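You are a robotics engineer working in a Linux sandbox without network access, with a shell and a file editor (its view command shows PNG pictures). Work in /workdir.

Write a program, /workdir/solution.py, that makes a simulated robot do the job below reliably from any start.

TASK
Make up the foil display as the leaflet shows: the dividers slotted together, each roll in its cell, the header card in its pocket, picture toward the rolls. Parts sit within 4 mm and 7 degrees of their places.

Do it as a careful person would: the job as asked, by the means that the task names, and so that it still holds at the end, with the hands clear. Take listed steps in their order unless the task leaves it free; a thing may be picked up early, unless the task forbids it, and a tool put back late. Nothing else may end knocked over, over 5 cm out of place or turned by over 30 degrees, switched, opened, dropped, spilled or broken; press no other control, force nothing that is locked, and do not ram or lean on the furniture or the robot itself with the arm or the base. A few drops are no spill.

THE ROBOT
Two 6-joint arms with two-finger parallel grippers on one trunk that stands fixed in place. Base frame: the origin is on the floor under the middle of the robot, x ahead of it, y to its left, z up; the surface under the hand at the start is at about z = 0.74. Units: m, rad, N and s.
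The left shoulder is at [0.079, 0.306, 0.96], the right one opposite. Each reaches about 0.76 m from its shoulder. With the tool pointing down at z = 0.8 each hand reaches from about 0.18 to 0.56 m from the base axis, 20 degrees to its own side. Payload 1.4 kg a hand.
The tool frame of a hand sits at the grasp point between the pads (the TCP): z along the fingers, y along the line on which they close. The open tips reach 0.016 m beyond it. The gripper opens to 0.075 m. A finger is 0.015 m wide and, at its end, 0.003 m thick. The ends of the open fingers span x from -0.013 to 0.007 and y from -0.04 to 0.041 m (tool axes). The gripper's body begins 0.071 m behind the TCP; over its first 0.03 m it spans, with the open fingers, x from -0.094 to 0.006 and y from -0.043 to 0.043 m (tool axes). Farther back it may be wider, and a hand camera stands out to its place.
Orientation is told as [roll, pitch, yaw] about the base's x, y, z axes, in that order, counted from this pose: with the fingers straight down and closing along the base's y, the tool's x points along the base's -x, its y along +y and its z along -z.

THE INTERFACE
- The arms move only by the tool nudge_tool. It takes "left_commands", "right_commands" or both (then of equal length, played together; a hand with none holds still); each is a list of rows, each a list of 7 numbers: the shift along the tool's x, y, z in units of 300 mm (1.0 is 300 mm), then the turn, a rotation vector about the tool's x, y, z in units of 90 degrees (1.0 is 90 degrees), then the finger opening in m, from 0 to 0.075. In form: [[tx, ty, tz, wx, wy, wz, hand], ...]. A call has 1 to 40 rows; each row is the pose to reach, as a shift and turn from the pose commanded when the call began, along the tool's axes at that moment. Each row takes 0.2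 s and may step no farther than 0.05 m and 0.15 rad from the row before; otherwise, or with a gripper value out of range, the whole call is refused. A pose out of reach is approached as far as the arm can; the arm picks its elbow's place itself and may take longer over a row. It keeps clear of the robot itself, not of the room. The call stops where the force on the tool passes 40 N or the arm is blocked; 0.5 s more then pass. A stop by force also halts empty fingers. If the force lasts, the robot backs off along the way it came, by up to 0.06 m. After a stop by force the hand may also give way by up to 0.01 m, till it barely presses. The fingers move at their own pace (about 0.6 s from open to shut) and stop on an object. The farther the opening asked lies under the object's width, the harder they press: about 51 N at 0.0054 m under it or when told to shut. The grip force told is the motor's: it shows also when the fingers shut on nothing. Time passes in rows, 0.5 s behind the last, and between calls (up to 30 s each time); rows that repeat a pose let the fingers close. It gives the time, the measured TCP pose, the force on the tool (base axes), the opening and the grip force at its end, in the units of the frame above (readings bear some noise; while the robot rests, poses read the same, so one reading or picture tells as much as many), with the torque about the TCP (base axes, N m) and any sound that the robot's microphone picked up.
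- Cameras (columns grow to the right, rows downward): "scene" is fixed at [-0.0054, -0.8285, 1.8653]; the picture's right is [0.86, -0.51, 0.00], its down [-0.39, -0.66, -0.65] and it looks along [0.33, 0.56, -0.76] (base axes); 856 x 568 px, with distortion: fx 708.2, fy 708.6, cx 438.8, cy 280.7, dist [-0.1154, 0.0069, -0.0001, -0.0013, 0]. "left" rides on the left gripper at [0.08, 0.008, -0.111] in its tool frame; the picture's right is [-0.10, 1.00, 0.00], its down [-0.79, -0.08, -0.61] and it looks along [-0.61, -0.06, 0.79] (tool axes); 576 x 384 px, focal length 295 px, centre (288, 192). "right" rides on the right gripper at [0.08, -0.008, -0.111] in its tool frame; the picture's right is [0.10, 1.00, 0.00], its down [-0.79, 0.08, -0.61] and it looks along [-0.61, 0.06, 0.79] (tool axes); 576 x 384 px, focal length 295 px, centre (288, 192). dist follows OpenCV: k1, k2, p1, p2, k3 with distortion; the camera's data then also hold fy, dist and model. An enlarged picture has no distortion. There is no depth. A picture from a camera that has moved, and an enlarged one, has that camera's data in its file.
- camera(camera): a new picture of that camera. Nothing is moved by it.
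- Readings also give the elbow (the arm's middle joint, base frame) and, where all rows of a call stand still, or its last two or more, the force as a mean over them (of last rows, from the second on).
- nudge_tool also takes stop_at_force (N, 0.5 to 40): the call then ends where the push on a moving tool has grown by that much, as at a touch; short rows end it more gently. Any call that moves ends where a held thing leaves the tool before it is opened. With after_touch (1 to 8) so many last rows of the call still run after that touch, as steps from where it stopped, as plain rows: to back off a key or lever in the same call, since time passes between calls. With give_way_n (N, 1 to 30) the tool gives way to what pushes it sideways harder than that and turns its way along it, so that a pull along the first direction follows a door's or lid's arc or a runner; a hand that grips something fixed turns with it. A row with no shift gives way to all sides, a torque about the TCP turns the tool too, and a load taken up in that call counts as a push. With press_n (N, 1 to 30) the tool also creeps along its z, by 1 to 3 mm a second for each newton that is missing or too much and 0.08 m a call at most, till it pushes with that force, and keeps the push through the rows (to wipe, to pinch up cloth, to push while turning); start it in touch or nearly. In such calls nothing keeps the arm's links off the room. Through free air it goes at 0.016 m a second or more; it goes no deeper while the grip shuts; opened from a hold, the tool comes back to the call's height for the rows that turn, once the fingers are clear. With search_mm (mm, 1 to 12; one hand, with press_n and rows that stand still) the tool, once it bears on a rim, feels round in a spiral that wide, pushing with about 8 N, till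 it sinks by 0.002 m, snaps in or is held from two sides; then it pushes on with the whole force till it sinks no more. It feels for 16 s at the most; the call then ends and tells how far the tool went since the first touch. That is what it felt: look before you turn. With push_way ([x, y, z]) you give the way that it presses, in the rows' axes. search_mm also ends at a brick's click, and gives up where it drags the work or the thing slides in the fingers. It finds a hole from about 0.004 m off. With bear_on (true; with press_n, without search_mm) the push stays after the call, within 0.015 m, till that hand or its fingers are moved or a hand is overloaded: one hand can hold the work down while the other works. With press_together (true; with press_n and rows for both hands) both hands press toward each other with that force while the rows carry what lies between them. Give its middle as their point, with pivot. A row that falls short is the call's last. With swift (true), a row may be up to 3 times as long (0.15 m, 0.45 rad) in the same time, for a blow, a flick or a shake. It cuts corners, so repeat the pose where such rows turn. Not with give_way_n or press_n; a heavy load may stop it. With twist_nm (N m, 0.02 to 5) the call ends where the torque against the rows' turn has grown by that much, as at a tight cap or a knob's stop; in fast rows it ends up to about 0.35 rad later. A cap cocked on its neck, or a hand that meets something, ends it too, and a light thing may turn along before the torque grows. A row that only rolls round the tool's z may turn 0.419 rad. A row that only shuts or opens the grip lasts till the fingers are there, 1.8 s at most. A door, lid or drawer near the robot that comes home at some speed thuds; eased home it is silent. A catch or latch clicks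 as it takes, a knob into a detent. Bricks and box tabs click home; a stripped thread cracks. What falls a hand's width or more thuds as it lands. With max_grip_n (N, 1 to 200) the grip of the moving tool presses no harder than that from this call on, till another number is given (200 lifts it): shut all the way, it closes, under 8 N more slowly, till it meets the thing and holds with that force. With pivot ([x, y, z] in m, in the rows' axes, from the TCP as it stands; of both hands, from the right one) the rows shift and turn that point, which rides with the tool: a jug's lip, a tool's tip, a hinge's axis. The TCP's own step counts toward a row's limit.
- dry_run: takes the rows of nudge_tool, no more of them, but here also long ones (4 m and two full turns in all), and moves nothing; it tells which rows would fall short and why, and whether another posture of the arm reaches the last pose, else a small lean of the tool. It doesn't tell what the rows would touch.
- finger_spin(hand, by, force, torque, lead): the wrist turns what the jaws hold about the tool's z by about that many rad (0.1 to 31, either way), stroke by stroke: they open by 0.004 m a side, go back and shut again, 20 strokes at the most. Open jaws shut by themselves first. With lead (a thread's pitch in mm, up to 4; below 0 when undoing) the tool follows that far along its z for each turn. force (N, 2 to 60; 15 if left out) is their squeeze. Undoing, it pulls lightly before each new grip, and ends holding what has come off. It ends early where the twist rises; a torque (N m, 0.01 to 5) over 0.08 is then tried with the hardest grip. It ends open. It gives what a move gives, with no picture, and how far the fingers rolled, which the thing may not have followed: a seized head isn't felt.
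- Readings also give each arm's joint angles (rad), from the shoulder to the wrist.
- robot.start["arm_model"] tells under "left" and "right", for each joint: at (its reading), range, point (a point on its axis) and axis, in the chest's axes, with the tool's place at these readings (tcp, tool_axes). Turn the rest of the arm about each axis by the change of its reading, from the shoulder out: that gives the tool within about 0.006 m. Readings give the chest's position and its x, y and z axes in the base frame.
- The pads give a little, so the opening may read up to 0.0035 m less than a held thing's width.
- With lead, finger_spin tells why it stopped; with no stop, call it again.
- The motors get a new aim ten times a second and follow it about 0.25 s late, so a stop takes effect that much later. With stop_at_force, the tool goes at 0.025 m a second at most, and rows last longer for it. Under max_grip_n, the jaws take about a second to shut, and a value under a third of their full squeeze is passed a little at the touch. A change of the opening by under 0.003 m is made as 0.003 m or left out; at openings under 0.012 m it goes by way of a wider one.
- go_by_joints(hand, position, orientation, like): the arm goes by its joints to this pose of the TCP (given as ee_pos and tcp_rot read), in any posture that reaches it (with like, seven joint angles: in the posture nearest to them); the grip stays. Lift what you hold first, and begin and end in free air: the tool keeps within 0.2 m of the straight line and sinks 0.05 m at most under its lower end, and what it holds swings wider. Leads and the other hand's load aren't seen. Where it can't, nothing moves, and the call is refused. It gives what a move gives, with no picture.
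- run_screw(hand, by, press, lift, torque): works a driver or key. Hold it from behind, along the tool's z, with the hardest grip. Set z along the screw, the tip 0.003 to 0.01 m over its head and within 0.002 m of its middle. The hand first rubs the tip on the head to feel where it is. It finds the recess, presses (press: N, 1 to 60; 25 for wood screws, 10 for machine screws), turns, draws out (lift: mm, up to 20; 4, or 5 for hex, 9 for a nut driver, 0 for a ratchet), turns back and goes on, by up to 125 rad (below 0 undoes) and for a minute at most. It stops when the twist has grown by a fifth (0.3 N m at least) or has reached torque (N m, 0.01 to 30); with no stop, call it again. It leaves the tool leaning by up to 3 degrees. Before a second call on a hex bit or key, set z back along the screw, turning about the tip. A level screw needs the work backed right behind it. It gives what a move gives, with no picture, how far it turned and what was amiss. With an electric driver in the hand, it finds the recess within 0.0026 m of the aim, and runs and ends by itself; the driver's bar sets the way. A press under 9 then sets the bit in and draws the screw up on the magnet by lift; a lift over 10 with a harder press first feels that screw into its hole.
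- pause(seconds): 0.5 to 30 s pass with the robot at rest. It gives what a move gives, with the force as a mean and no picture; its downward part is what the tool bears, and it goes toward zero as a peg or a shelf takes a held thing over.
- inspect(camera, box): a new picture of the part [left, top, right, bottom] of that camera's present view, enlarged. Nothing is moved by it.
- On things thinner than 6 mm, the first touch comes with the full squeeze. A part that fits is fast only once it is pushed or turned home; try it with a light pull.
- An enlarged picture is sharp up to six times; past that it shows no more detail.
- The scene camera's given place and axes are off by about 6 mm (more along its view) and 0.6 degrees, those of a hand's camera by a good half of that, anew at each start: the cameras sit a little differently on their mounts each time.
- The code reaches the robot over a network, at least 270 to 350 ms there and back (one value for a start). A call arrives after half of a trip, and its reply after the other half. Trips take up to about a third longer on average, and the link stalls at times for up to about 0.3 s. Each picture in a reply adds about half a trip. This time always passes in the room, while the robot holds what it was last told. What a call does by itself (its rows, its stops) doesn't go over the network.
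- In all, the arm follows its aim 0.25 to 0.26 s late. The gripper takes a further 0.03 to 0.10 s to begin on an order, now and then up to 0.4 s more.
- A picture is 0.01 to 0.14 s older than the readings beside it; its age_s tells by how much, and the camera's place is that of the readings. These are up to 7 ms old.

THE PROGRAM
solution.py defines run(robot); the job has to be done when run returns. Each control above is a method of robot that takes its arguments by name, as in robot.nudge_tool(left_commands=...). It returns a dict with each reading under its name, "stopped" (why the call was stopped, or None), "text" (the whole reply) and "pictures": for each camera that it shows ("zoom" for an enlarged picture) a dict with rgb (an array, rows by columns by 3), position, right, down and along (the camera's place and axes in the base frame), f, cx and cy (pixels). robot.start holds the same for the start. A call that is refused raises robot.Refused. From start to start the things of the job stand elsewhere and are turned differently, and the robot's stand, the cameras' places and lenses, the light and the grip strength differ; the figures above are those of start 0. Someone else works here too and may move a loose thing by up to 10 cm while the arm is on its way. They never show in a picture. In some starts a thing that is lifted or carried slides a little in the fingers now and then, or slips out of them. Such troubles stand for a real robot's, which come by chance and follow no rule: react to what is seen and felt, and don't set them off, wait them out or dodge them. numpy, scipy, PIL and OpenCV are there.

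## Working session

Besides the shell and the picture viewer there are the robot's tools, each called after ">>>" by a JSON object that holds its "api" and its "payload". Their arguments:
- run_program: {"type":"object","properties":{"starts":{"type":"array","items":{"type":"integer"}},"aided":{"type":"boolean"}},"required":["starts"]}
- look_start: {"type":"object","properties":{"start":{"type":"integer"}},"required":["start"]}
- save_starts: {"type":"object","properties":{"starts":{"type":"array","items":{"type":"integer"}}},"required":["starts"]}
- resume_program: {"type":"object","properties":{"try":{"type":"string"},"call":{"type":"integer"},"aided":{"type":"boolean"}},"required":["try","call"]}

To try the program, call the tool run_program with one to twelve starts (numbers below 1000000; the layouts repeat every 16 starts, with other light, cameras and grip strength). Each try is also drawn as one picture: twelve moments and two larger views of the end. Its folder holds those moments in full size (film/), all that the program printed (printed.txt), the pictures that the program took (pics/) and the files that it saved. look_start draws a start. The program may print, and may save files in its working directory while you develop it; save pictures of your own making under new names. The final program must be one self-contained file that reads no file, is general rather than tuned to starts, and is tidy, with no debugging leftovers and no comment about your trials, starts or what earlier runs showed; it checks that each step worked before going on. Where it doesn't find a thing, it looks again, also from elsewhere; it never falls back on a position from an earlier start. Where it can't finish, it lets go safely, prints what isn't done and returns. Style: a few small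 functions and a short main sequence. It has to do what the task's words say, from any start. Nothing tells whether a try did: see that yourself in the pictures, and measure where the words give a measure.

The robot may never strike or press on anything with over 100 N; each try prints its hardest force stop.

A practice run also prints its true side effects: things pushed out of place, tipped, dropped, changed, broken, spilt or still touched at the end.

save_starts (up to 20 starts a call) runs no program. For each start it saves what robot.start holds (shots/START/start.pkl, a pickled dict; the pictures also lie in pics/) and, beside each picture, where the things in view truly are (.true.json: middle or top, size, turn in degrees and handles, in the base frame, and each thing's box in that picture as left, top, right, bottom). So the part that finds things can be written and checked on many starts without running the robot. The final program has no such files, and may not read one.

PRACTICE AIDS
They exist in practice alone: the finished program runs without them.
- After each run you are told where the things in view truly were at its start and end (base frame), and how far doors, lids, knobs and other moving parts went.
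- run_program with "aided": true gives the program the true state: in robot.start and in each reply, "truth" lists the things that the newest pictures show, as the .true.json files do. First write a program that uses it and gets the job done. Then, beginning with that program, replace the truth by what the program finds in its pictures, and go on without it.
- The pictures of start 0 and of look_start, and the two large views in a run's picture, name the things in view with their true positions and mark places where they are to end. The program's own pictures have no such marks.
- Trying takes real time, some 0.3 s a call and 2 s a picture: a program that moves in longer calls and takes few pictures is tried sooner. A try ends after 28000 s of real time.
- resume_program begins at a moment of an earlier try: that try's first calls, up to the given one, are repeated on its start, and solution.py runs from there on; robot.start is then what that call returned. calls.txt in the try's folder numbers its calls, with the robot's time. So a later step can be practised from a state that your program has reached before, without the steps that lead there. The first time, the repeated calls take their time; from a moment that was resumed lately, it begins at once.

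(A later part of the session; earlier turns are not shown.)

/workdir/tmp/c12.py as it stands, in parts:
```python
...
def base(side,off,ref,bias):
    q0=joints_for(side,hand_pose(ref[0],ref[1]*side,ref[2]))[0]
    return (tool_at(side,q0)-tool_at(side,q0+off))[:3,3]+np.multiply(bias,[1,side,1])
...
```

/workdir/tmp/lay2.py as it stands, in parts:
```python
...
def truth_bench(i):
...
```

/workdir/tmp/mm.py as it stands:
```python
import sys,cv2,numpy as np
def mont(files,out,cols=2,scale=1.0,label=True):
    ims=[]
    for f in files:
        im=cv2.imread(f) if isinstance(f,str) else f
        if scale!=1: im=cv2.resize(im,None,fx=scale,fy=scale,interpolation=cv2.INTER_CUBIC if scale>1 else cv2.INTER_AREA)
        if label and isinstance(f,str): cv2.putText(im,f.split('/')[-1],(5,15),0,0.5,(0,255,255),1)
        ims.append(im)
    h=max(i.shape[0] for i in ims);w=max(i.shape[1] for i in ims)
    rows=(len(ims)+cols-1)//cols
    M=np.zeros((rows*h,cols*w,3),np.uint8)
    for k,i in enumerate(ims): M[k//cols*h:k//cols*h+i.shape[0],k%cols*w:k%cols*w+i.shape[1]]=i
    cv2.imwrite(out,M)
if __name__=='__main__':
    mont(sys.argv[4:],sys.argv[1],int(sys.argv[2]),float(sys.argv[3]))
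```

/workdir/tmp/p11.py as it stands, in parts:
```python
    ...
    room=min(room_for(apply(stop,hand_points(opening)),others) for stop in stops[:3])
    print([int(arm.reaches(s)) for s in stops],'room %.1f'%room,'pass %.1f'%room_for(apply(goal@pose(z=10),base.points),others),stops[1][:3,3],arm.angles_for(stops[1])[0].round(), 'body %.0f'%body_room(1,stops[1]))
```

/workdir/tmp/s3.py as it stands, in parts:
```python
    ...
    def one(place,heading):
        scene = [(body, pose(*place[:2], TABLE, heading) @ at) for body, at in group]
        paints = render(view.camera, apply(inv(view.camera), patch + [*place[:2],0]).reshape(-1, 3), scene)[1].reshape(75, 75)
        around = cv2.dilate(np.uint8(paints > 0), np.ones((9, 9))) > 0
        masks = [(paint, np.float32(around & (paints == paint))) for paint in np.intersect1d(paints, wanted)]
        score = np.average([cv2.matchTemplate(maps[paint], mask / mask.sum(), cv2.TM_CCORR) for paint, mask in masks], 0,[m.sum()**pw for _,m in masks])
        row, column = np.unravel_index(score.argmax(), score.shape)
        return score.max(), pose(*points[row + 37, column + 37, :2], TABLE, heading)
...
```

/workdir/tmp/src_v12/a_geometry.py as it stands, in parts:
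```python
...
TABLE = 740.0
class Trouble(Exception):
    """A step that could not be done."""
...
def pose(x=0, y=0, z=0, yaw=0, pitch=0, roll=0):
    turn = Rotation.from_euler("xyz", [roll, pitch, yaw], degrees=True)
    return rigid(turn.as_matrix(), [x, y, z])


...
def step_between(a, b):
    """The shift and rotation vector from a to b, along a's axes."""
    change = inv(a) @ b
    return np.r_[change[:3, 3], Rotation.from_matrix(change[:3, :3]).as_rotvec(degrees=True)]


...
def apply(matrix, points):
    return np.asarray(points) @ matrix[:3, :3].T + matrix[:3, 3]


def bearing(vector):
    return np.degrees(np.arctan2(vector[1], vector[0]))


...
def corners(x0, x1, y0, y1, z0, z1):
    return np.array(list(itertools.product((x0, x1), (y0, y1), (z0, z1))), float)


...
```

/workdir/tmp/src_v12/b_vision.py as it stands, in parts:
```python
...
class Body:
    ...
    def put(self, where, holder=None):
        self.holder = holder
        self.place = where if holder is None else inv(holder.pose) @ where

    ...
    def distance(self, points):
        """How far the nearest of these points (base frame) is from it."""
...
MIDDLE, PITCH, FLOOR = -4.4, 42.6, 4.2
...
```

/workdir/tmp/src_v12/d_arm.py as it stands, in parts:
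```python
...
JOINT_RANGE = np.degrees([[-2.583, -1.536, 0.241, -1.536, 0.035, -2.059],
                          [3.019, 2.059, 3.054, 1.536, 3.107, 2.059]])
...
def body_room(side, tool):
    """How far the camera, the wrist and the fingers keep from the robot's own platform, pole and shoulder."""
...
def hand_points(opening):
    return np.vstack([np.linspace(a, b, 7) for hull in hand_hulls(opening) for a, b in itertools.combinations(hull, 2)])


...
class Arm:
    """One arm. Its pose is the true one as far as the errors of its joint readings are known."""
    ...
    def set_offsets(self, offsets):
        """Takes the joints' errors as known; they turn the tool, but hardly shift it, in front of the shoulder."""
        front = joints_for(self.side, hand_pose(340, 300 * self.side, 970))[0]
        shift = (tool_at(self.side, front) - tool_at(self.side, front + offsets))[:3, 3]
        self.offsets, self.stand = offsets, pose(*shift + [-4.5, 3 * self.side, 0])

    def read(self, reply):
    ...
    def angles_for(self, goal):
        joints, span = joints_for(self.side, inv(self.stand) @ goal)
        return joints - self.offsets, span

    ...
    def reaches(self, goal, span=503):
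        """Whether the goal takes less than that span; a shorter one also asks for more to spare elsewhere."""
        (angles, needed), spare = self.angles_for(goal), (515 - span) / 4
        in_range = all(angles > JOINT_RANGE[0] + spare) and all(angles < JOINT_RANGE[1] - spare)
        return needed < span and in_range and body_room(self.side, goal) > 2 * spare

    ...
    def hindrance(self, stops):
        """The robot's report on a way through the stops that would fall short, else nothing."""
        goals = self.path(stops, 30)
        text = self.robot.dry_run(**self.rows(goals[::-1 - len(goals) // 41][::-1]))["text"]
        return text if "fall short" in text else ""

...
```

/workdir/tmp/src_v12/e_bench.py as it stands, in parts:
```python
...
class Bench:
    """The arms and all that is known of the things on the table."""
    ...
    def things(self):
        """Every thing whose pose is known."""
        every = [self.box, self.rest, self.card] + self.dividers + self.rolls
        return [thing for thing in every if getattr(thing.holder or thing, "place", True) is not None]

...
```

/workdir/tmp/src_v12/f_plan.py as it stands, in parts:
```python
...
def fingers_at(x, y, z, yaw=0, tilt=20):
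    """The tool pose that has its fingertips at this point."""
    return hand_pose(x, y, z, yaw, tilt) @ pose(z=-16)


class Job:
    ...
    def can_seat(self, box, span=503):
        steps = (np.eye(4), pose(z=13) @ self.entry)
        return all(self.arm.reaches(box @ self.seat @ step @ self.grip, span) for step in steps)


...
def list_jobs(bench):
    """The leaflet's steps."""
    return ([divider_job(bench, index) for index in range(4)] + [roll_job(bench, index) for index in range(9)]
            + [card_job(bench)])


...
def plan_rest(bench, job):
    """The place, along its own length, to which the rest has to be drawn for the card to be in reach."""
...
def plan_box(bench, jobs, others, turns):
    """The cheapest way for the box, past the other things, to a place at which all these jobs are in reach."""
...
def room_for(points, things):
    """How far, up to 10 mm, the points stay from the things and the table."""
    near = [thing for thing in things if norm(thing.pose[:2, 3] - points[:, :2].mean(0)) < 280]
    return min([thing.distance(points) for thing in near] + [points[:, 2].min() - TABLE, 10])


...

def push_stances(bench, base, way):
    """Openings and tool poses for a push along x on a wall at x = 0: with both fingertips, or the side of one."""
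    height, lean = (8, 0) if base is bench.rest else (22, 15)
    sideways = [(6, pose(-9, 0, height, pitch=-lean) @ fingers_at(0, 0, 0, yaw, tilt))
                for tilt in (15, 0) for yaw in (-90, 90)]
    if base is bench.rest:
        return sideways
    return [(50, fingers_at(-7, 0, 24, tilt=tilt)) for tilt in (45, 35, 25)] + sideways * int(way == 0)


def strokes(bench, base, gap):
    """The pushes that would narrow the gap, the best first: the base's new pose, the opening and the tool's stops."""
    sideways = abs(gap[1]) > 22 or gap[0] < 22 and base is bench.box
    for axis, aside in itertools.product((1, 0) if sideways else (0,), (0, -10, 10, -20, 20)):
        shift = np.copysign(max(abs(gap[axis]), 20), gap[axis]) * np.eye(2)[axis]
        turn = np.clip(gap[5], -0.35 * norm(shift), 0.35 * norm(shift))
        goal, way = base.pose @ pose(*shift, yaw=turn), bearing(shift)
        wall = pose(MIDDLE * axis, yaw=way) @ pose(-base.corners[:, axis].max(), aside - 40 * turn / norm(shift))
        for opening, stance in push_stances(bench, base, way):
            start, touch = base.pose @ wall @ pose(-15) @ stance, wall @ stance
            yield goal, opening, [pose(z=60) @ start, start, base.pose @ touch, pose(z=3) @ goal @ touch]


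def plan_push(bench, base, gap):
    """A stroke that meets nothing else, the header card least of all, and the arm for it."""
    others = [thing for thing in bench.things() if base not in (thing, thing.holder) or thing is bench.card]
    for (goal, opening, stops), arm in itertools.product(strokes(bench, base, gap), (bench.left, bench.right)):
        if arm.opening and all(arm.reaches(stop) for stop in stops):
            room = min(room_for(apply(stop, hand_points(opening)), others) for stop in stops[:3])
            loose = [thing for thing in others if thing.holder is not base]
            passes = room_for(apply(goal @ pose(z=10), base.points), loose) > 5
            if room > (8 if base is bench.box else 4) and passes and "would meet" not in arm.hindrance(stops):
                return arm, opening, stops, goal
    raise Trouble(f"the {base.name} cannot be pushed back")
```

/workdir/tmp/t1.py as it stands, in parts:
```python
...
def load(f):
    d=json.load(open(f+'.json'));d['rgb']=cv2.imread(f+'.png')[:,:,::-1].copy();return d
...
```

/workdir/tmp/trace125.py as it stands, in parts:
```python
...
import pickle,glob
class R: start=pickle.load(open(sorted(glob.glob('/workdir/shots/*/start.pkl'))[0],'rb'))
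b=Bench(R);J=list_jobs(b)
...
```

View /workdir/tmp/t125.png

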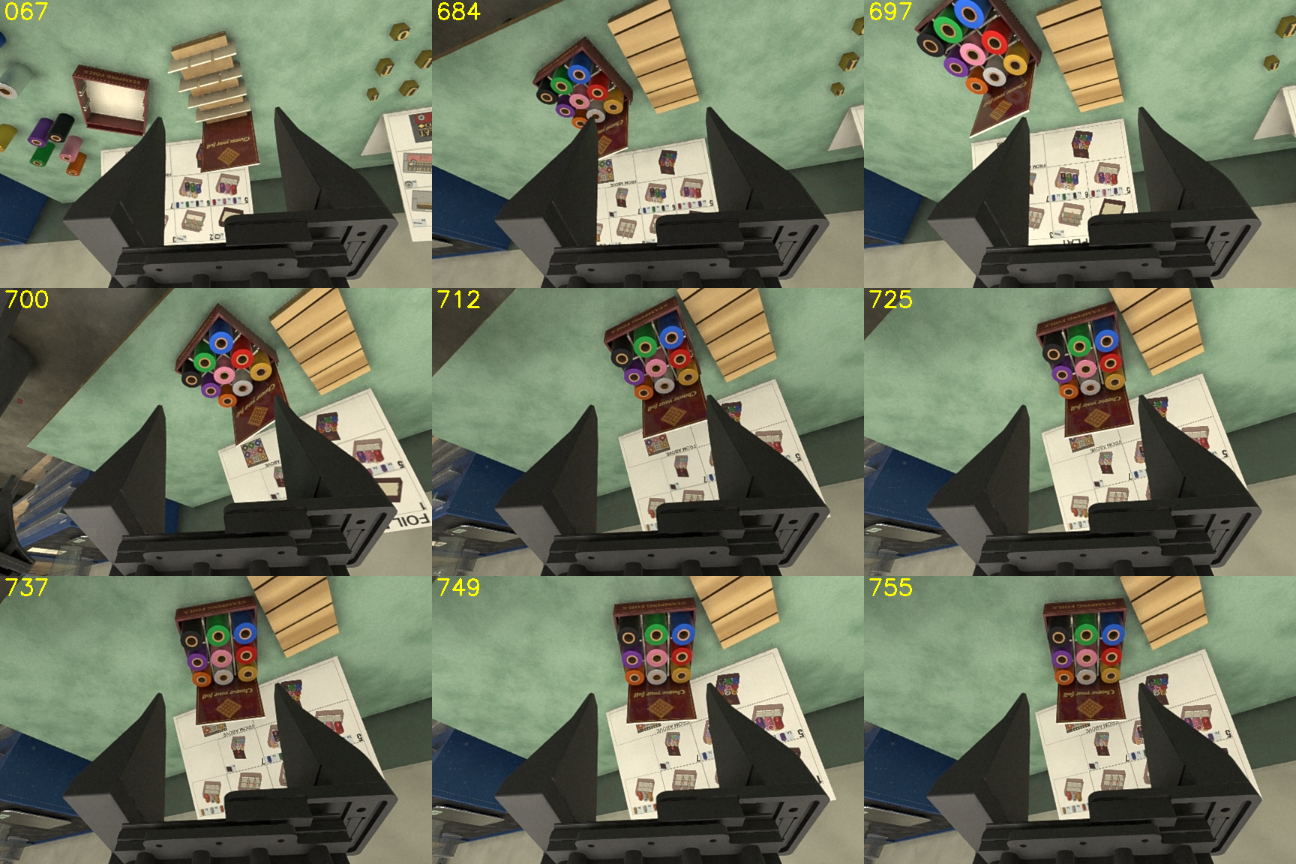

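```bash
cd /workdir; grep -l "plan_push" tmp/*.py dev/*.py | grep -v final; ls shots | wc -l; cat > tmp/p125.py <<'E'
import glob,pickle
exec(''.join(open(f).read() for f in sorted(glob.glob('/workdir/src/[a-h]_*.py'))))
np.set_printoptions(precision=1,suppress=True,linewidth=200)
class R: start=pickle.load(open(sorted(glob.glob('/workdir/shots/*/start.pkl'))[0],'rb'))
b=Bench(R);J=list_jobs(b)
for j in J: j.part.holder,j.part.place=b.box,j.seat
b.rest.put(pose(534,205,TABLE,3));home=pose(513,-10,TABLE,-29)
for at in ((436,51,12),(498,70,-8),(522,66,-17),(559,54,-28)):
    b.box.put(pose(at[0],at[1],TABLE,at[2]));base=b.box;gap=step_between(base.pose,home);print(at,gap)
    others=[t for t in b.things() if base not in (t,t.holder) or t is b.card]
    for goal,opening,stops in list(strokes(b,base,gap))[:15]:
        print('  ',stops[2][:3,3],[[int(a.reaches(s)) for s in stops] for a in(b.left,b.right)],['%s %.1f'%(t.name,min(room_for(apply(s,hand_points(opening)),[t]) for s in stops[:3])) for t in others],'%.1f'%room_for(apply(goal@pose(z=10),base.points),[b.rest]),b.left.angles_for(stops[0]))
E
python3 tmp/p125.py
```

```text
tmp/cand.py
tmp/p10.py
17
(436, 51, 12) [ 62.6 -75.7   0.    0.    0.  -41. ]
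   [427.8 136.  775.3] [[1, 1, 1, 1], [0, 0, 0, 0]] ['rest -0.5', 'header card -0.9'] 10.0 (array([ 10.9,  23.9, 115.9,  18.9,  49.4, -59.1]), np.float64(324.38899152757205))
   [428.2 133.9 777.1] [[1, 1, 1, 1], [0, 0, 0, 0]] ['rest 0.0', 'header card -0.9'] 10.0 (array([ 15.1,  25. , 109.9,  27.5,  59.3, -58. ]), np.float64(345.2178078701058))
   [428.7 131.5 778.5] [[1, 1, 1, 1], [0, 0, 0, 0]] ['rest 1.3', 'header card -0.9'] 10.0 (array([ 19.3,  27.7, 102.9,  35.8,  68.8, -56.2]), np.float64(367.9484473257827))
   [418.  133.9 775.3] [[1, 1, 1, 1], [0, 0, 0, 0]] ['rest 1.1', 'header card 4.7'] 10.0 (array([ 11.6,  22.1, 118.6,  17.5,  49.6, -58.3]), np.float64(314.9413639598472))
   [418.4 131.8 777.1] [[1, 1, 1, 1], [0, 0, 0, 0]] ['rest 0.0', 'header card 4.7'] 10.0 (array([ 15.8,  23.3, 112.5,  26.1,  59.5, -57.2]), np.float64(336.2857089922647))
   [418.9 129.4 778.5] [[1, 1, 1, 1], [0, 0, 0, 0]] ['rest 1.3', 'header card 4.7'] 10.0 (array([ 20. ,  26. , 105.5,  34.6,  69. , -55.4]), np.float64(359.5299827810629))
   [437.5 138.  775.3] [[1, 1, 1, 1], [0, 0, 0, 0]] ['rest -1.1', 'header card 0.5'] 10.0 (array([ 10.3,  25.6, 113.2,  20.4,  49.1, -59.9]), np.float64(333.87262284526184))
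   [438.  135.9 777.1] [[1, 1, 1, 1], [0, 0, 0, 0]] ['rest 0.0', 'header card -1.0'] 10.0 (array([ 14.4,  26.7, 107.1,  28.8,  59.1, -58.8]), np.float64(354.20687691046084))
   [438.5 133.6 778.5] [[1, 1, 1, 1], [0, 0, 0, 0]] ['rest 1.3', 'header card -1.0'] 10.0 (array([ 18.5,  29.5, 100.2,  37.1,  68.6, -57. ]), np.float64(376.4417988474813))
   [408.2 131.8 775.3] [[1, 1, 1, 1], [0, 0, 0, 0]] ['rest 2.7', 'header card 10.0'] 10.0 (array([ 12.2,  20.4, 121.2,  16. ,  49.9, -57.5]), np.float64(305.53331871036903))
   [408.6 129.7 777.1] [[1, 1, 1, 1], [0, 0, 0, 0]] ['rest 1.5', 'header card 10.0'] 10.0 (array([ 16.6,  21.5, 115.1,  24.9,  59.8, -56.4]), np.float64(327.4151704721263))
   [409.1 127.3 778.5] [[1, 1, 1, 1], [0, 0, 0, 0]] ['rest 1.4', 'header card 10.0'] 10.0 (array([ 20.9,  24.4, 108.1,  33.4,  69.2, -54.5]), np.float64(351.19156783084634))
   [447.3 140.1 775.3] [[1, 1, 1, 1], [0, 0, 0, 0]] ['rest -1.1', 'header card -1.3'] 10.0 (array([  9.7,  27.4, 110.4,  21.9,  48.9, -60.6]), np.float64(343.3890676570981))
   [447.8 138.  777.1] [[1, 1, 1, 1], [0, 0, 0, 0]] ['rest 0.0', 'header card -1.3'] 10.0 (array([ 13.8,  28.5, 104.4,  30.2,  58.9, -59.5]), np.float64(363.24873840453273))
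   [448.3 135.7 778.5] [[1, 1, 1, 1], [0, 0, 0, 0]] ['rest 1.3', 'header card -1.3'] 10.0 (array([ 17.8,  31.2,  97.3,  38.4,  68.5, -57.7]), np.float64(385.00526496387323))
(498, 70, -8) [ 26.  -77.1   0.    0.    0.  -21. ]
   [516.2 153.1 775.3] [[1, 1, 1, 0], [0, 0, 0, 0]] ['rest -1.1', 'header card -0.8'] 10.0 (array([  5.9,  54.2,  62.4,  65.4,  45. , -92.9]), np.float64(470.39026538210345))
   [515.9 151.  777.1] [[1, 1, 1, 0], [0, 0, 0, 0]] ['rest 0.0', 'header card -0.8'] 10.0 (array([  9.5,  52.2,  62.8,  64. ,  55. , -88.2]), np.float64(469.6363922008104))
   [515.6 148.6 778.5] [[1, 1, 1, 0], [0, 0, 0, 0]] ['rest 1.3', 'header card -0.8'] 10.0 (array([ 13.2,  51.7,  61.6,  64.3,  65.1, -84.3]), np.float64(471.9340675734556))
   [506.3 154.5 775.3] [[1, 1, 1, 0], [0, 0, 0, 0]] ['rest -1.1', 'header card 7.8'] 10.0 (array([  5.9,  51.5,  67.4,  63.1,  45. , -93. ]), np.float64(460.6756760033716))
   [506.  152.4 777.1] [[1, 1, 1, 0], [0, 0, 0, 0]] ['rest 0.0', 'header card 7.8'] 10.0 (array([  9.5,  49.5,  67.8,  61.7,  55. , -88.2]), np.float64(459.9098634009783))
   [505.7 150.  778.5] [[1, 1, 1, 0], [0, 0, 0, 0]] ['rest 1.3', 'header card 7.8'] 10.0 (array([ 13.3,  48.9,  66.6,  61.9,  65.1, -84.1]), np.float64(462.2557208671192))
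   [526.1 151.7 775.3] [[1, 1, 1, 0], [0, 0, 0, 0]] ['rest -1.1', 'header card -0.1'] 10.0 (array([  6. ,  57.2,  56.9,  67.9,  45. , -92.8]), np.float64(480.11645586606653))
   [525.8 149.6 777.1] [[1, 1, 1, 0], [0, 0, 0, 0]] ['rest 0.0', 'header card -0.3'] 10.0 (array([  9.4,  55.2,  57.3,  66.5,  55. , -88.3]), np.float64(479.374215214498))
   [525.5 147.2 778.5] [[1, 1, 1, 0], [0, 0, 0, 0]] ['rest 1.3', 'header card -0.3'] 10.0 (array([ 13.1,  54.8,  56. ,  66.9,  65.1, -84.4]), np.float64(481.6255868071837))
   [496.4 155.9 775.3] [[1, 1, 1, 0], [0, 0, 0, 0]] ['rest -1.1', 'header card 10.0'] 10.0 (array([  5.9,  49. ,  72. ,  61.1,  45. , -93. ]), np.float64(450.9734289368659))
   [496.1 153.8 777.1] [[1, 1, 1, 0], [0, 0, 0, 0]] ['rest 0.0', 'header card 10.0'] 10.0 (array([  9.5,  46.9,  72.4,  59.6,  55. , -88.1]), np.float64(450.19536363709227))
   [495.8 151.4 778.5] [[1, 1, 1, 0], [0, 0, 0, 0]] ['rest 1.3', 'header card 10.0'] 10.0 (array([ 13.4,  46.4,  71.3,  59.8,  65.1, -84. ]), np.float64(452.59139350937187))
   [536.  150.3 775.3] [[1, 1, 1, 0], [0, 0, 0, 0]] ['rest -1.1', 'header card 1.4'] 10.0 (array([  6. ,  60.5,  50.6,  70.9,  45. , -92.8]), np.float64(489.85356361120705))
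   [535.7 148.2 777.1] [[1, 1, 1, 0], [0, 0, 0, 0]] ['rest 0.0', 'header card -0.9'] 10.0 (array([  9.4,  58.5,  51.1,  69.5,  55. , -88.3]), np.float64(489.12265552247555))
   [535.4 145.8 778.5] [[1, 1, 1, 0], [0, 0, 0, 0]] ['rest 1.3', 'header card -1.1'] 10.0 (array([ 13. ,  58.2,  49.5,  70. ,  65.1, -84.5]), np.float64(491.3294975616665))
(522, 66, -17) [ 13.6 -75.3   0.    0.    0.  -12. ]
   [548.7 146.5 775.3] [[0, 0, 0, 0], [0, 0, 0, 0]] ['rest -1.1', 'header card 2.3'] 10.0 (array([   6.5,   79.4,   13.8,   97.1,   46. , -104.7]), np.float64(528.4507590164676))
   [548.1 144.5 777.1] [[0, 0, 0, 0], [0, 0, 0, 0]] ['rest 0.0', 'header card 2.3'] 10.0 (array([  9.6,  77.5,  13.8,  93.8,  55.3, -99. ]), np.float64(520.5298151450628))
   [547.4 142.2 778.5] [[0, 0, 1, 0], [0, 0, 0, 0]] ['rest 1.3', 'header card 2.3'] 10.0 (array([ 13.1,  73.4,  19.7,  88.7,  65.1, -94.3]), np.float64(515.5368556919976))
   [539.1 149.5 775.3] [[0, 0, 0, 0], [0, 0, 0, 0]] ['rest -1.1', 'header card 10.0'] 10.0 (array([   6.3,   79.3,   13.8,   97.5,   46. , -105. ]), np.float64(519.0232388650018))
   [538.5 147.4 777.1] [[0, 1, 1, 0], [0, 0, 0, 0]] ['rest 0.0', 'header card 10.0'] 10.0 (array([  9.5,  69.3,  30.1,  85.8,  55.3, -99.1]), np.float64(510.9728561350318))
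   [537.8 145.1 778.5] [[0, 1, 1, 0], [0, 0, 0, 0]] ['rest 1.3', 'header card 10.0'] 10.0 (array([ 13. ,  64.8,  36.7,  80.3,  65.1, -94.4]), np.float64(505.8928970155626))
   [558.2 143.6 775.3] [[0, 0, 0, 0], [0, 0, 0, 0]] ['rest -1.1', 'header card -1.2'] 10.0 (array([   6.7,   79.6,   13.8,   96.8,   45.9, -104.4]), np.float64(537.8978837928518))
   [557.6 141.6 777.1] [[0, 0, 0, 0], [0, 0, 0, 0]] ['rest 0.0', 'header card -1.2'] 10.0 (array([  9.8,  77.8,  13.8,  93.5,  55.3, -98.8]), np.float64(530.1027245942417))
   [556.9 139.3 778.5] [[0, 0, 0, 0], [0, 0, 0, 0]] ['rest 1.3', 'header card -1.2'] 10.0 (array([ 13.2,  76.6,  13.8,  91.4,  65.1, -94.2]), np.float64(525.1940211241866))
   [529.6 152.4 775.3] [[0, 1, 1, 0], [0, 0, 0, 0]] ['rest -1.1', 'header card 10.0'] 10.0 (array([   6.1,   70.1,   32.1,   88.5,   46. , -105.3]), np.float64(509.61633927451646))
   [528.9 150.3 777.1] [[1, 1, 1, 0], [0, 0, 0, 0]] ['rest 0.0', 'header card 10.0'] 10.0 (array([  9.4,  63.6,  41.3,  80.4,  55.4, -99.3]), np.float64(501.43273321009275))
   [528.2 148.  778.5] [[1, 1, 1, 0], [0, 0, 0, 0]] ['rest 1.3', 'header card 10.0'] 10.0 (array([ 12.9,  60.2,  45.8,  76. ,  65.1, -94.5]), np.float64(496.262907832981))
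   [567.8 140.7 775.3] [[0, 0, 0, 0], [0, 0, 0, 0]] ['rest -1.1', 'header card 0.1'] 10.0 (array([   6.9,   79.8,   13.8,   96.4,   45.9, -104.2]), np.float64(547.3636601738467))
   [567.2 138.6 777.1] [[0, 0, 0, 0], [0, 0, 0, 0]] ['rest 0.0', 'header card -1.2'] 10.0 (array([  9.9,  78. ,  13.8,  93.2,  55.3, -98.6]), np.float64(539.6907583295995))
   [566.5 136.3 778.5] [[0, 0, 0, 0], [0, 0, 0, 0]] ['rest 1.3', 'header card -1.2'] 10.0 (array([ 13.2,  76.8,  13.8,  91.2,  65.1, -94.2]), np.float64(534.8636841364756))
(559, 54, -28) [-10.6 -78.1   0.    0.    0.   -1. ]
   [595.4 130.7 775.3] [[0, 0, 0, 0], [0, 0, 0, 0]] ['rest 3.3', 'header card 8.2'] 10.0 (array([   8. ,   81.1,   13.8,  104.1,   48.4, -117.2]), np.float64(604.610898858965))
   [594.4 128.8 777.1] [[0, 0, 0, 0], [0, 0, 0, 0]] ['rest 3.2', 'header card 8.2'] 10.0 (array([  10.7,   79.1,   13.8,   98.8,   56.8, -110.8]), np.float64(589.5808241772348))
   [593.2 126.7 778.5] [[0, 0, 0, 0], [0, 0, 0, 0]] ['rest 2.7', 'header card 8.2'] 10.0 (array([  13.7,   77.9,   13.8,   95. ,   65.8, -105.7]), np.float64(576.7955319182473))
   [586.6 135.4 775.3] [[0, 0, 0, 0], [0, 0, 0, 0]] ['rest -1.0', 'header card 10.0'] 10.0 (array([   7.7,   80.9,   13.8,  104.5,   48.5, -117.6]), np.float64(595.6600335861876))
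   [585.6 133.5 777.1] [[0, 0, 0, 0], [0, 0, 0, 0]] ['rest 0.0', 'header card 10.0'] 10.0 (array([  10.4,   79. ,   13.8,   99.2,   56.9, -111.2]), np.float64(580.4394700888065))
   [584.4 131.4 778.5] [[0, 0, 0, 0], [0, 0, 0, 0]] ['rest 1.3', 'header card 10.0'] 10.0 (array([  13.4,   77.7,   13.8,   95.3,   65.9, -106. ]), np.float64(567.4675802662905))
   [604.2 126.  775.3] [[0, 0, 0, 0], [0, 0, 0, 0]] ['rest 5.8', 'header card -1.2'] 10.0 (array([   8.3,   81.2,   13.8,  103.7,   48.3, -116.8]), np.float64(613.5915174952225))
   [603.2 124.1 777.1] [[0, 0, 0, 0], [0, 0, 0, 0]] ['rest 6.8', 'header card -1.2'] 10.0 (array([  11. ,   79.3,   13.8,   98.5,   56.7, -110.5]), np.float64(598.7482965242197))
   [602.1 122.  778.5] [[0, 0, 0, 0], [0, 0, 0, 0]] ['rest 7.7', 'header card -1.2'] 10.0 (array([  13.9,   78.1,   13.8,   94.7,   65.8, -105.5]), np.float64(586.1449749281153))
   [577.7 140.1 775.3] [[0, 0, 0, 0], [0, 0, 0, 0]] ['rest -1.1', 'header card 10.0'] 10.0 (array([   7.3,   80.8,   13.8,  104.9,   48.6, -118.1]), np.float64(586.7401509034108))
   [576.7 138.2 777.1] [[0, 0, 0, 0], [0, 0, 0, 0]] ['rest 0.0', 'header card 10.0'] 10.0 (array([  10.1,   78.8,   13.8,   99.6,   56.9, -111.5]), np.float64(571.3254140709001))
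   [575.6 136.1 778.5] [[0, 0, 0, 0], [0, 0, 0, 0]] ['rest 1.3', 'header card 10.0'] 10.0 (array([  13.2,   77.4,   13.8,   95.6,   65.9, -106.3]), np.float64(558.162159359865))
   [613.  121.3 775.3] [[0, 0, 0, 0], [0, 0, 0, 0]] ['rest 9.3', 'header card -0.0'] 10.0 (array([   8.7,   81.3,   13.8,  103.3,   48.2, -116.4]), np.float64(622.6007203841774))
   [612.  119.4 777.1] [[0, 0, 0, 0], [0, 0, 0, 0]] ['rest 10.0', 'header card -0.7'] 10.0 (array([  11.3,   79.5,   13.8,   98.2,   56.7, -110.1]), np.float64(607.9407707521552))
   [610.9 117.3 778.5] [[0, 0, 0, 0], [0, 0, 0, 0]] ['rest 10.0', 'header card -0.7'] 10.0 (array([  14.2,   78.2,   13.8,   94.4,   65.8, -105.2]), np.float64(595.5149304479065))
```

```bash
cd /workdir; cat tmp/p10.py; ls shots
```

```text
from lay2 import *
Arm.has_room=lambda s,g:True
for i in map(int,sys.argv[1:]):
    b=truth_bench(i);J=list_jobs(b)
    r0=b.rest.pose;b0=b.box.pose
    r=plan_rest(b,J[-1]);b.rest.put(r@pose(-5*(norm(r-r0)>5)));o=''
    arm,thing,grip,W=plan_drag(b,J);b.box.put(W[-1])
    for j in J: j.part.holder,j.part.place=b.box,j.seat
    for base,home in((b.rest,r0),(b.box,b0)):
        o+=' || %s'%base.name
        for k in range(6):
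            gap=step_between(base.pose,home)
            if norm(gap[:2])<35 and abs(gap[5])<22: o+=' ok';break
            try: arm,op,stops,goal=plan_push(b,base,gap)
            except Trouble as e: o+=' FAIL %s'%gap[[0,1,5]].round();break
            others=[t for t in b.things() if base not in(t,t.holder)]
            rm=min(room_for(apply(s,hand_points(op)),others) for s in stops[1:])
            own=room_for(apply(stops[2],hand_points(op)),[t for t in b.things() if t.holder is base]);asd=apply(inv(base.pose),apply(stops[2],[0,0,16]))[:2].round()
            base.put(goal);rb=min(t.distance(apply(goal,base.points)) for t in others if t is not base)
            o+=' | %s %s%d at%s t%.0f room %.0f/%.0f/%.0f'%(gap[[0,1,5]].astype(int),arm.name[0],op,asd,np.degrees(np.arccos(-stops[2][2,2])),rm,own,rb)
    print(i,o,flush=True)
0
1
10
11
114
12
13
14
15
2
3
4
5
6
7
8
9
```

```bash
cd /workdir/tmp; cat lay2.py | head -30; cat > mcpush.py <<'E'
# makes cases (homes and poses after the drags) for the push planner
from lay2 import *
import pickle,time
rng=np.random.default_rng(int(sys.argv[1]));C=[];t0=time.time()
while time.time()-t0<float(sys.argv[2]):
    i=len(C)%16 if int(sys.argv[1])%2 else 15-len(C)%16
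    b=truth_bench(i);J=list_jobs(b)
    d=pose(*rng.normal(0,12,2),yaw=rng.normal(0,1.5))
    for t in [b.box,b.rest]+b.rolls: t.put(d@t.pose@(pose(*rng.normal(0,6,2),yaw=rng.normal(0,4)) if not t.is_round else np.eye(4)))
    for a in(b.left,b.right): a.set_offsets(rng.normal(0,[.7,.7,.8,2.5,2,2]))
    r0=b.rest.pose;b0=b.box.pose
    try:
        r=plan_rest(b,J[-1]);b.rest.put(r)
        if not all(j.can_seat(b.box.pose,499) for j in J):
            W=plan_box(b,J,[o for o in b.things() if b.box not in(o,o.holder)],(-5,0,5));b.box.put(W[-1]@pose(*rng.normal(0,2,2),yaw=rng.normal(0,1)))
        C.append((i,r0,b0,b.rest.pose,b.box.pose,b.left.offsets,b.right.offsets))
    except Trouble as e: print(i,e);C.append(None)
pickle.dump([c for c in C if c],open('pushcases%s.pkl'%sys.argv[1],'wb'));print(len(C))
E
export OMP_NUM_THREADS=1; python3 mcpush.py 0 100 & python3 mcpush.py 1 100; wait
```

```text
from lib import *
import kin
np.set_printoptions(precision=1,suppress=True,linewidth=170)
def truth_bench(i):
    s=pickle.load(open(f'/workdir/shots/{i}/start.pkl','rb'))
    class R: start=s
    b=Bench(R);T=kin.layout(i)
    b.box.put(true_pose([t for t in T if 'box' in t['name']][0]))
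    D=np.array([t['centre'][:2] for t in T if 'divider' in t['name']])*1e3
    C=[t for t in T if 'card' in t['name']][0];ph=C['yaw']+90
    b.rest.put(pose(*D.mean(0),TABLE,ph)@pose(22.5))
    for r in b.rolls:
        t=[t for t in T if t['name'].startswith(r.name.split()[0]+' foil')]
        if t: r.put(pose(*np.array(t[0]['centre'][:2])*1e3,TABLE))
    return b
S=.5
def px(p): return np.int32(np.c_[(450-np.atleast_2d(p)[:,1])*S,(760-np.atleast_2d(p)[:,0])*S])
def top(b,i,extra=()):
    im=np.full((280,440,3),255,np.uint8)
    for x in(250,400,500,600):cv2.line(im,*map(tuple,px([[x,450],[x,-450]]).tolist()),(215,215,215))
    cv2.line(im,*map(tuple,px([[200,0],[760,0]]).tolist()),(215,215,215))
    for t,w,c in[(b.box,b.box.pose,(0,0,160)),(b.rest,b.rest.pose,(0,120,160))]+list(extra):
        cv2.polylines(im,[cv2.convexHull(px(apply(w,t.corners)))],True,c,1,cv2.LINE_AA)
    for r in b.rolls:
        if r.place is not None: cv2.circle(im,tuple(px(r.pose[:2,3])[0].tolist()),9,PAINTS[r.name.split()[0]][0][::-1],-1)
    cv2.putText(im,str(i),(5,20),0,.7,(0,0,0),2);cv2.rectangle(im,(0,0),(439,279),(0,0,0))
    return im
if __name__=='__main__':
    mont([top(truth_bench(i),i) for i in range(16)],'a.png',4,.85)
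15 the box cannot be brought within reach
14 the header card cannot be brought within reach
38
64
```

```bash
cd /workdir/tmp; head -12 lib.py; cat > simpush.py <<'E'
from lay2 import *
Arm.hindrance=lambda s,g:''
C=pickle.load(open('pushcases%s.pkl'%sys.argv[1],'rb'));rng=np.random.default_rng(0);N=[];bad=0
b=truth_bench(0);J=list_jobs(b)
for j in J: j.part.holder,j.part.place=b.box,j.seat
if sys.argv[1]=='0': C=[(125,pose(534,205,TABLE,3),pose(513,-10,TABLE,-29),pose(446,213,TABLE,3),pose(436,51,TABLE,12),np.zeros(6),np.zeros(6))]+C
for n,(i,r0,b0,r,bx,ol,orr) in enumerate(C):
    b.rest.put(r);b.box.put(bx);b.left.set_offsets(ol);b.right.set_offsets(orr);o='';b.homes={b.rest:r0,b.box:b0};cnt=0
    for base,home in b.homes.items():
        o+=' || %s'%base.name
        for k in range(6):
            gap=step_between(base.pose,home)
            if norm(gap[:2])<35 and abs(gap[5])<22: o+=' ok';break
            try: arm,op,stops,goal=plan_push(b,base,gap)
            except Trouble as e: o+=' FAIL %s'%gap[[0,1,5]].round();break
            st=step_between(base.pose,goal);cnt+=1
            base.put(goal@pose(*rng.normal(0,3,2),yaw=rng.normal(0,2.5)))
            o+=' | %s %s%d h%.0f t%.0f'%(gap[[0,1,5]].astype(int),arm.name[0],op,apply(stops[2],[0,0,16])[2]-TABLE,np.degrees(np.arccos(-stops[2][2,2])))
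        else: o+=' FAIL6'
    N.append(cnt)
    if 'FAIL' in o or len(sys.argv)>2 and sys.argv[2] in o: print(n,i,' '.join(o.split()),flush=True);bad+='FAIL' in o
print(bad,len(C),np.bincount(N))
E
export OMP_NUM_THREADS=1; time (python3 simpush.py 0 > o0.txt & python3 simpush.py 1 > o1.txt; wait); cat o0.txt o1.txt | cut -c1-230
```

```text
import sys,glob,pickle,time
sys.path[:0]=['/workdir/tmp']
for f in sorted(glob.glob('/workdir/src/[a-y]_*.py')): exec(compile(open(f).read(),f,'exec'))
from mm import mont
np.set_printoptions(precision=2,suppress=True,linewidth=170)
def draw(view,group,where,others=(),scale=1.5,im=None):
    if im is None:
        im=cv2.resize(np.uint8(255*(view.rgb[:,:,::-1]/255*(.6+.4*view.free[...,None]))**.8),None,fx=scale,fy=scale,interpolation=cv2.INTER_CUBIC)
    P,uv,n,dc,sure=visible_edges(view,group,where,list(others))
    if len(P):
        off,ok=match_edges(view,uv,n,dc,3)
        for p,o,k,u in zip(uv,off,ok,sure):
16 15 || rest FAIL [100. 0. 0.] || box | [ 23 -82 -38] l50 h24 t45 ok
17 13 || rest | [89 0 0] l6 h8 t15 ok || box | [ 70 -63 -39] l6 h22 t21 | [ 31 -55 -11] l50 h24 t45 | [ 12 -53 2] l50 h24 t45 FAIL [ -2. -54. 1.]
28 2 || rest FAIL [190. 0. 0.] || box | [ 91 -89 -54] l50 h24 t45 | [ 78 40 -22] r50 h24 t45 | [80 18 -7] l50 h24 t35 ok
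32 14 || rest | [109 0 0] l6 h8 t15 ok || box FAIL [ 107. -240. -65.]
4 37 [ 0  3 11 10 12  1]
6 6 || rest FAIL [130. -0. 0.] || box | [ 57 -55 -30] l50 h24 t45 | [ 58 17 -12] l6 h22 t21 ok
54 6 || rest FAIL [130. 0. 0.] || box | [ 63 -32 -30] l50 h24 t45 | [ 65 6 -21] l6 h22 t21 ok
2 64 [ 0  2 24 18 18  2]
real	0m25.071s
user	0m39.628s
sys	0m0.376s
```

```bash
cd /workdir/tmp; cat > q.py <<'E'
from lay2 import *
for i in range(16):
    b=truth_bench(i);print(i,'box',b.box.pose[:2,3],'%.0f'%(bearing(b.box.pose[:,0])-90),'card',b.card.pose[:2,3],'%.0f'%(bearing(b.rest.pose[:,0])-90))
for f,ns in((0,(15,16,27,31)),(1,(6,54))):
    C=pickle.load(open('pushcases%d.pkl'%f,'rb'))
    for n in ns: print(C[n][0],*['%s %.0f'%(p[:2,3],bearing(p[:,0])) for p in C[n][1:5]])
E
python3 q.py
```

```text
0 box [467. -68.] -76 card [615.7 223.9] -94
1 box [526. -31.] -114 card [580.5 295.9] -54
2 box [492. -20.] -126 card [642.9 180.8] -98
3 box [493.  35.] -63 card [624.7 262. ] -70
4 box [500.  23.] -116 card [583.9 252.3] -84
5 box [532.  51.] -79 card [599.6 281.3] -64
6 box [436.  20.] -124 card [570.8 280.1] -93
7 box [469.  37.] -106 card [596.1 360.6] -64
8 box [451.  -9.] -104 card [460.8 233.1] -93
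9 box [447. -25.] -125 card [474.6 223.2] -116
10 box [528. -66.] -111 card [606.8 238.6] -68
11 box [510.  69.] -102 card [572.2 360.6] -63
12 box [474.   5.] -90 card [612.9 346.7] -76
13 box [513. -10.] -119 card [625.5 216.3] -86
14 box [578.  12.] -117 card [575.6 197.7] -119
15 box [444. -84.] -110 card [564.4 197.4] -109
15 [455.3 213.3] -17 [421.  -94.1] -24 [359.9 243.1] -17 [377.1 -20.8] 15
13 [521.3 227. ] 5 [499.8  15.6] -31 [431.6 219.2] 5 [419.9  66.7] 9
2 [548.7 161.8] -10 [494.2 -56. ] -39 [361.7 195.7] -10 [382.8   6.2] 15
14 [495.7 229.6] -27 [576.  -0.] -24 [397.6 279.3] -27 [336.9 108.9] 41
6 [493.6 273.1] -8 [445.3  12.3] -39 [364.7 290.2] -8 [397.2  76. ] -9
6 [509.1 268.3] -7 [455.2  10.9] -32 [380.1 284.8] -7 [392.5  45.1] -2
```

```bash
cd /workdir/tmp; cat > q.py <<'E'
from lay2 import *
b=truth_bench(0);J=list_jobs(b)
for j in J: j.part.holder,j.part.place=b.box,j.seat
print(JOINT_RANGE)
for f,ns in((0,(15,27)),(1,(6,54))):
    C=pickle.load(open('pushcases%d.pkl'%f,'rb'))
    for n in ns:
        i,r0,b0,r,bx,ol,orr=C[n];b.rest.put(r);b.box.put(bx);b.left.set_offsets(ol);base=b.rest;print(i)
        others=[t for t in b.things() if base not in (t,t.holder)]
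        for goal,opening,stops in list(strokes(b,base,step_between(r,r0)))[:4]:
            print('  ',[int(b.left.reaches(s)) for s in stops],'body %.0f'%min(body_room(1,s) for s in stops),'room %.1f'%min(room_for(apply(s,hand_points(opening)),others) for s in stops[:3]),'%.1f'%room_for(apply(goal@pose(z=10),base.points),others),b.left.angles_for(stops[0])[0])
E
python3 q.py
```

```text
[[-148.   -88.    13.8  -88.     2.  -118. ]
 [ 173.   118.   175.    88.   178.   118. ]]
15
   [0, 0, 0, 1] body -10 room 4.7 10.0 [   4.2   -6.6  147.8   44.1   74.3 -103.2]
   [0, 0, 0, 1] body -13 room 4.7 10.0 [  7.   -9.  149.7  38.6 103.7  79.7]
   [0, 0, 0, 1] body -11 room 7.0 10.0 [ 19.4  -7.8 150.2  39.5  88.9 -87.6]
   [0, 0, 0, 1] body -11 room 7.0 10.0 [ -7.   -3.8 146.8  39.   88.9  66. ]
2
   [0, 0, 0, 1] body -14 room 4.7 10.0 [ 21.7  -1.1 144.2  39.2  75.9 -79.4]
   [0, 0, 0, 1] body -15 room 4.7 10.0 [ 24.1   1.  142.   45.5 105.2 103.1]
   [0, 0, 0, 1] body -15 room 7.0 10.0 [ 33.8   3.5 140.8  40.7  90.6 -67.7]
   [0, 0, 0, 1] body -15 room 7.0 10.0 [ 11.1  -0.2 144.7  40.5  90.6  89.6]
6
   [0, 0, 0, 1] body -12 room 4.7 10.0 [ -4.6  -5.6 147.4  43.5  75.1 -99. ]
   [0, 0, 0, 1] body -13 room 4.7 10.0 [ -1.7  -8.  149.3  37.9 104.4  84. ]
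   [0, 0, 0, 1] body -13 room 7.0 10.0 [ 10.7  -6.7 149.8  38.8  89.7 -83.2]
   [0, 0, 0, 1] body -13 room 7.0 10.0 [-15.8  -2.8 146.3  38.3  89.7  70.2]
6
   [0, 0, 1, 1] body 3 room 4.7 10.0 [ -4.2  -4.4 145.9  41.7  71.9 -99.1]
   [0, 0, 1, 1] body 2 room 4.7 10.0 [ -1.5  -6.4 147.6  36.8 101.5  83.7]
   [0, 0, 1, 1] body 2 room 7.0 10.0 [ 10.2  -5.1 148.   37.4  86.6 -84.3]
   [0, 0, 1, 1] body 2 room 7.0 10.0 [-15.   -1.8 145.   37.1  86.6  70.5]
```

```bash
cd /workdir; python3 - <<'E'
p='src/f_plan.py';s=open(p).read()
a=s.index('def push_stances')
s=s[:a]+'''def push_stances(bench, base, way):
    """Openings and tool poses for a push along x on a wall at x = 0: with both fingertips, or the side of one."""
    height, lean = (8, 0) if base is bench.rest else (22, 15)
    sideways = [(6, pose(-9, 0, height, pitch=-lean) @ fingers_at(0, 0, 0, yaw, tilt))
                for tilt in (15, 0) for yaw in (-90, 90)]
    if base is bench.rest:
        return sideways
    low, over_rest = ([(50, fingers_at(-7, 0, z, tilt=tilt)) for tilt in (45, 35, 25)] for z in (24, 30))
    return low + (sideways if way == 0 else over_rest)


def strokes(bench, base, gap):
    """The pushes that would narrow the gap, the best first: the base's new pose, the opening and the tool's stops."""
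    axes = (1, 0) if abs(gap[1]) > 22 or gap[0] < 22 and base is bench.box else (0,)
    weights = np.repeat([1, 1.6], 3)
    for axis, share, aside in itertools.product(axes, (1, 0.6, 0.3), (0, -10, 10, -20, 20)):
        shift = np.copysign(max(share * abs(gap[axis]), 20), gap[axis]) * np.eye(2)[axis]
        turn = np.clip(gap[5], -0.35 * norm(shift), 0.35 * norm(shift))
        goal, way = base.pose @ pose(*shift, yaw=turn), bearing(shift)
        if norm(weights * step_between(goal, bench.homes[base])) > norm(weights * gap) - 3:
            continue
        wall = pose(MIDDLE * axis, yaw=way) @ pose(-base.corners[:, axis].max(), aside - 40 * turn / norm(shift))
        for opening, stance in push_stances(bench, base, way):
            start, touch = base.pose @ wall @ pose(-15) @ stance, wall @ stance
            yield goal, opening, [pose(z=60) @ start, start, base.pose @ touch, pose(z=3) @ goal @ touch]


def plan_push(bench, base, gap):
    """A stroke that meets nothing else, the header card least of all, and the arm for it."""
    others = [thing for thing in bench.things() if base not in (thing, thing.holder) or thing is bench.card]
    loose = [thing for thing in others if thing.holder is not base]
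    for (goal, opening, stops), arm in itertools.product(strokes(bench, base, gap), (bench.left, bench.right)):
        if arm.opening and all(arm.reaches(stop) for stop in stops):
            hand = np.vstack([apply(stop, hand_points(opening)) for stop in stops[:3]])
            has_room = all(thing.distance(hand) > (8 if thing is bench.card else 4) for thing in others)
            passes = room_for(apply(goal @ pose(z=10), base.points), loose) > 5
            if has_room and passes and "would meet" not in arm.hindrance(stops):
                return arm, opening, stops, goal
    raise Trouble(f"the {base.name} cannot be pushed back")
'''
open(p,'w').write(s)
E
cd tmp; export OMP_NUM_THREADS=1; time (python3 simpush.py 0 h30 > o0.txt & python3 simpush.py 1 h30 > o1.txt; wait); cat o0.txt o1.txt | cut -c1-250
```

```text
16 15 || rest FAIL [100. 0. 0.] || box | [ 23 -82 -38] l50 h24 t45 ok
28 2 || rest FAIL [190. 0. 0.] || box | [ 91 -89 -54] l50 h24 t45 | [ 78 40 -22] r50 h24 t45 | [80 18 -7] l50 h24 t35 ok
2 37 [ 0  2 11 10 12  2]
6 6 || rest FAIL [130. -0. 0.] || box | [ 57 -55 -30] l50 h24 t45 | [ 58 17 -12] l6 h22 t21 ok
54 6 || rest FAIL [130. 0. 0.] || box | [ 63 -32 -30] l50 h24 t45 | [ 65 6 -21] l6 h22 t21 ok
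2 64 [ 0  2 24 18 18  2]
real	0m49.783s
user	1m17.985s
sys	0m1.070s
```

```bash
cd /workdir/tmp; sed -e "s/^if sys.argv\[1\]=='0': C=.*/C=[(125,pose(534,205,TABLE,3),pose(513,-10,TABLE,-29),pose(446,200,TABLE,3)@pose(*rng.normal(0,5,2)),pose(436,51,TABLE,12)@pose(*rng.normal(0,6,2),yaw=rng.normal(0,3)),rng.normal(0,[.7,.7,.8,2.5,2,2]),np.zeros(6)) for _ in range(10)]/" simpush.py > simpush2.py; time python3 simpush2.py 0 box | cut -c1-250
```

```text
0 125 || rest | [87 1 0] l6 h8 t15 ok || box | [ 60 -74 -39] l50 h30 t45 | [ 53 26 -11] r50 h24 t45 | [48 4 -4] l50 h24 t45 ok
1 125 || rest | [87 12 0] l6 h8 t15 ok || box | [ 66 -65 -38] l50 h30 t45 | [ 63 29 -16] r50 h24 t45 | [63 17 -3] l50 h24 t45 ok
2 125 || rest | [91 -1 0] l6 h8 t15 ok || box | [ 60 -73 -38] l50 h30 t45 | [ 52 30 -15] r50 h24 t45 | [50 7 -6] l50 h24 t45 ok
3 125 || rest | [85 0 0] l6 h8 t15 ok || box | [ 60 -71 -40] l50 h24 t45 | [ 52 26 -15] r50 h24 t45 | [54 9 -6] l50 h24 t45 ok
4 125 || rest FAIL [87. 2. 0.] || box | [ 45 -92 -46] l50 h30 t45 | [ 42 30 -15] r50 h24 t45 | [42 9 -4] l50 h24 t45 ok
5 125 || rest | [86 -1 0] l6 h8 t15 ok || box | [ 60 -66 -39] l50 h24 t45 | [ 53 21 -18] l50 h24 t45 ok
6 125 || rest | [80 -6 0] l6 h8 t15 ok || box | [ 58 -62 -41] l50 h24 t45 | [ 54 24 -16] r50 h24 t45 | [51 9 -6] l50 h24 t45 ok
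7 125 || rest | [83 0 0] l6 h8 t15 ok || box | [ 53 -75 -39] l50 h24 t35 | [ 51 20 -12] l50 h24 t45 ok
8 125 || rest | [91 -8 0] l6 h8 t15 ok || box | [ 66 -83 -39] l50 h30 t45 | [57 38 -6] r50 h24 t45 | [54 5 1] l50 h24 t45 ok
9 125 || rest | [95 -2 0] l6 h8 t15 ok || box | [ 60 -71 -37] l50 h30 t45 | [ 57 24 -12] r50 h24 t45 | [54 9 -2] l50 h24 t45 ok
1 10 [0 0 0 3 7]
real	0m17.361s
user	0m16.838s
sys	0m0.309s
```

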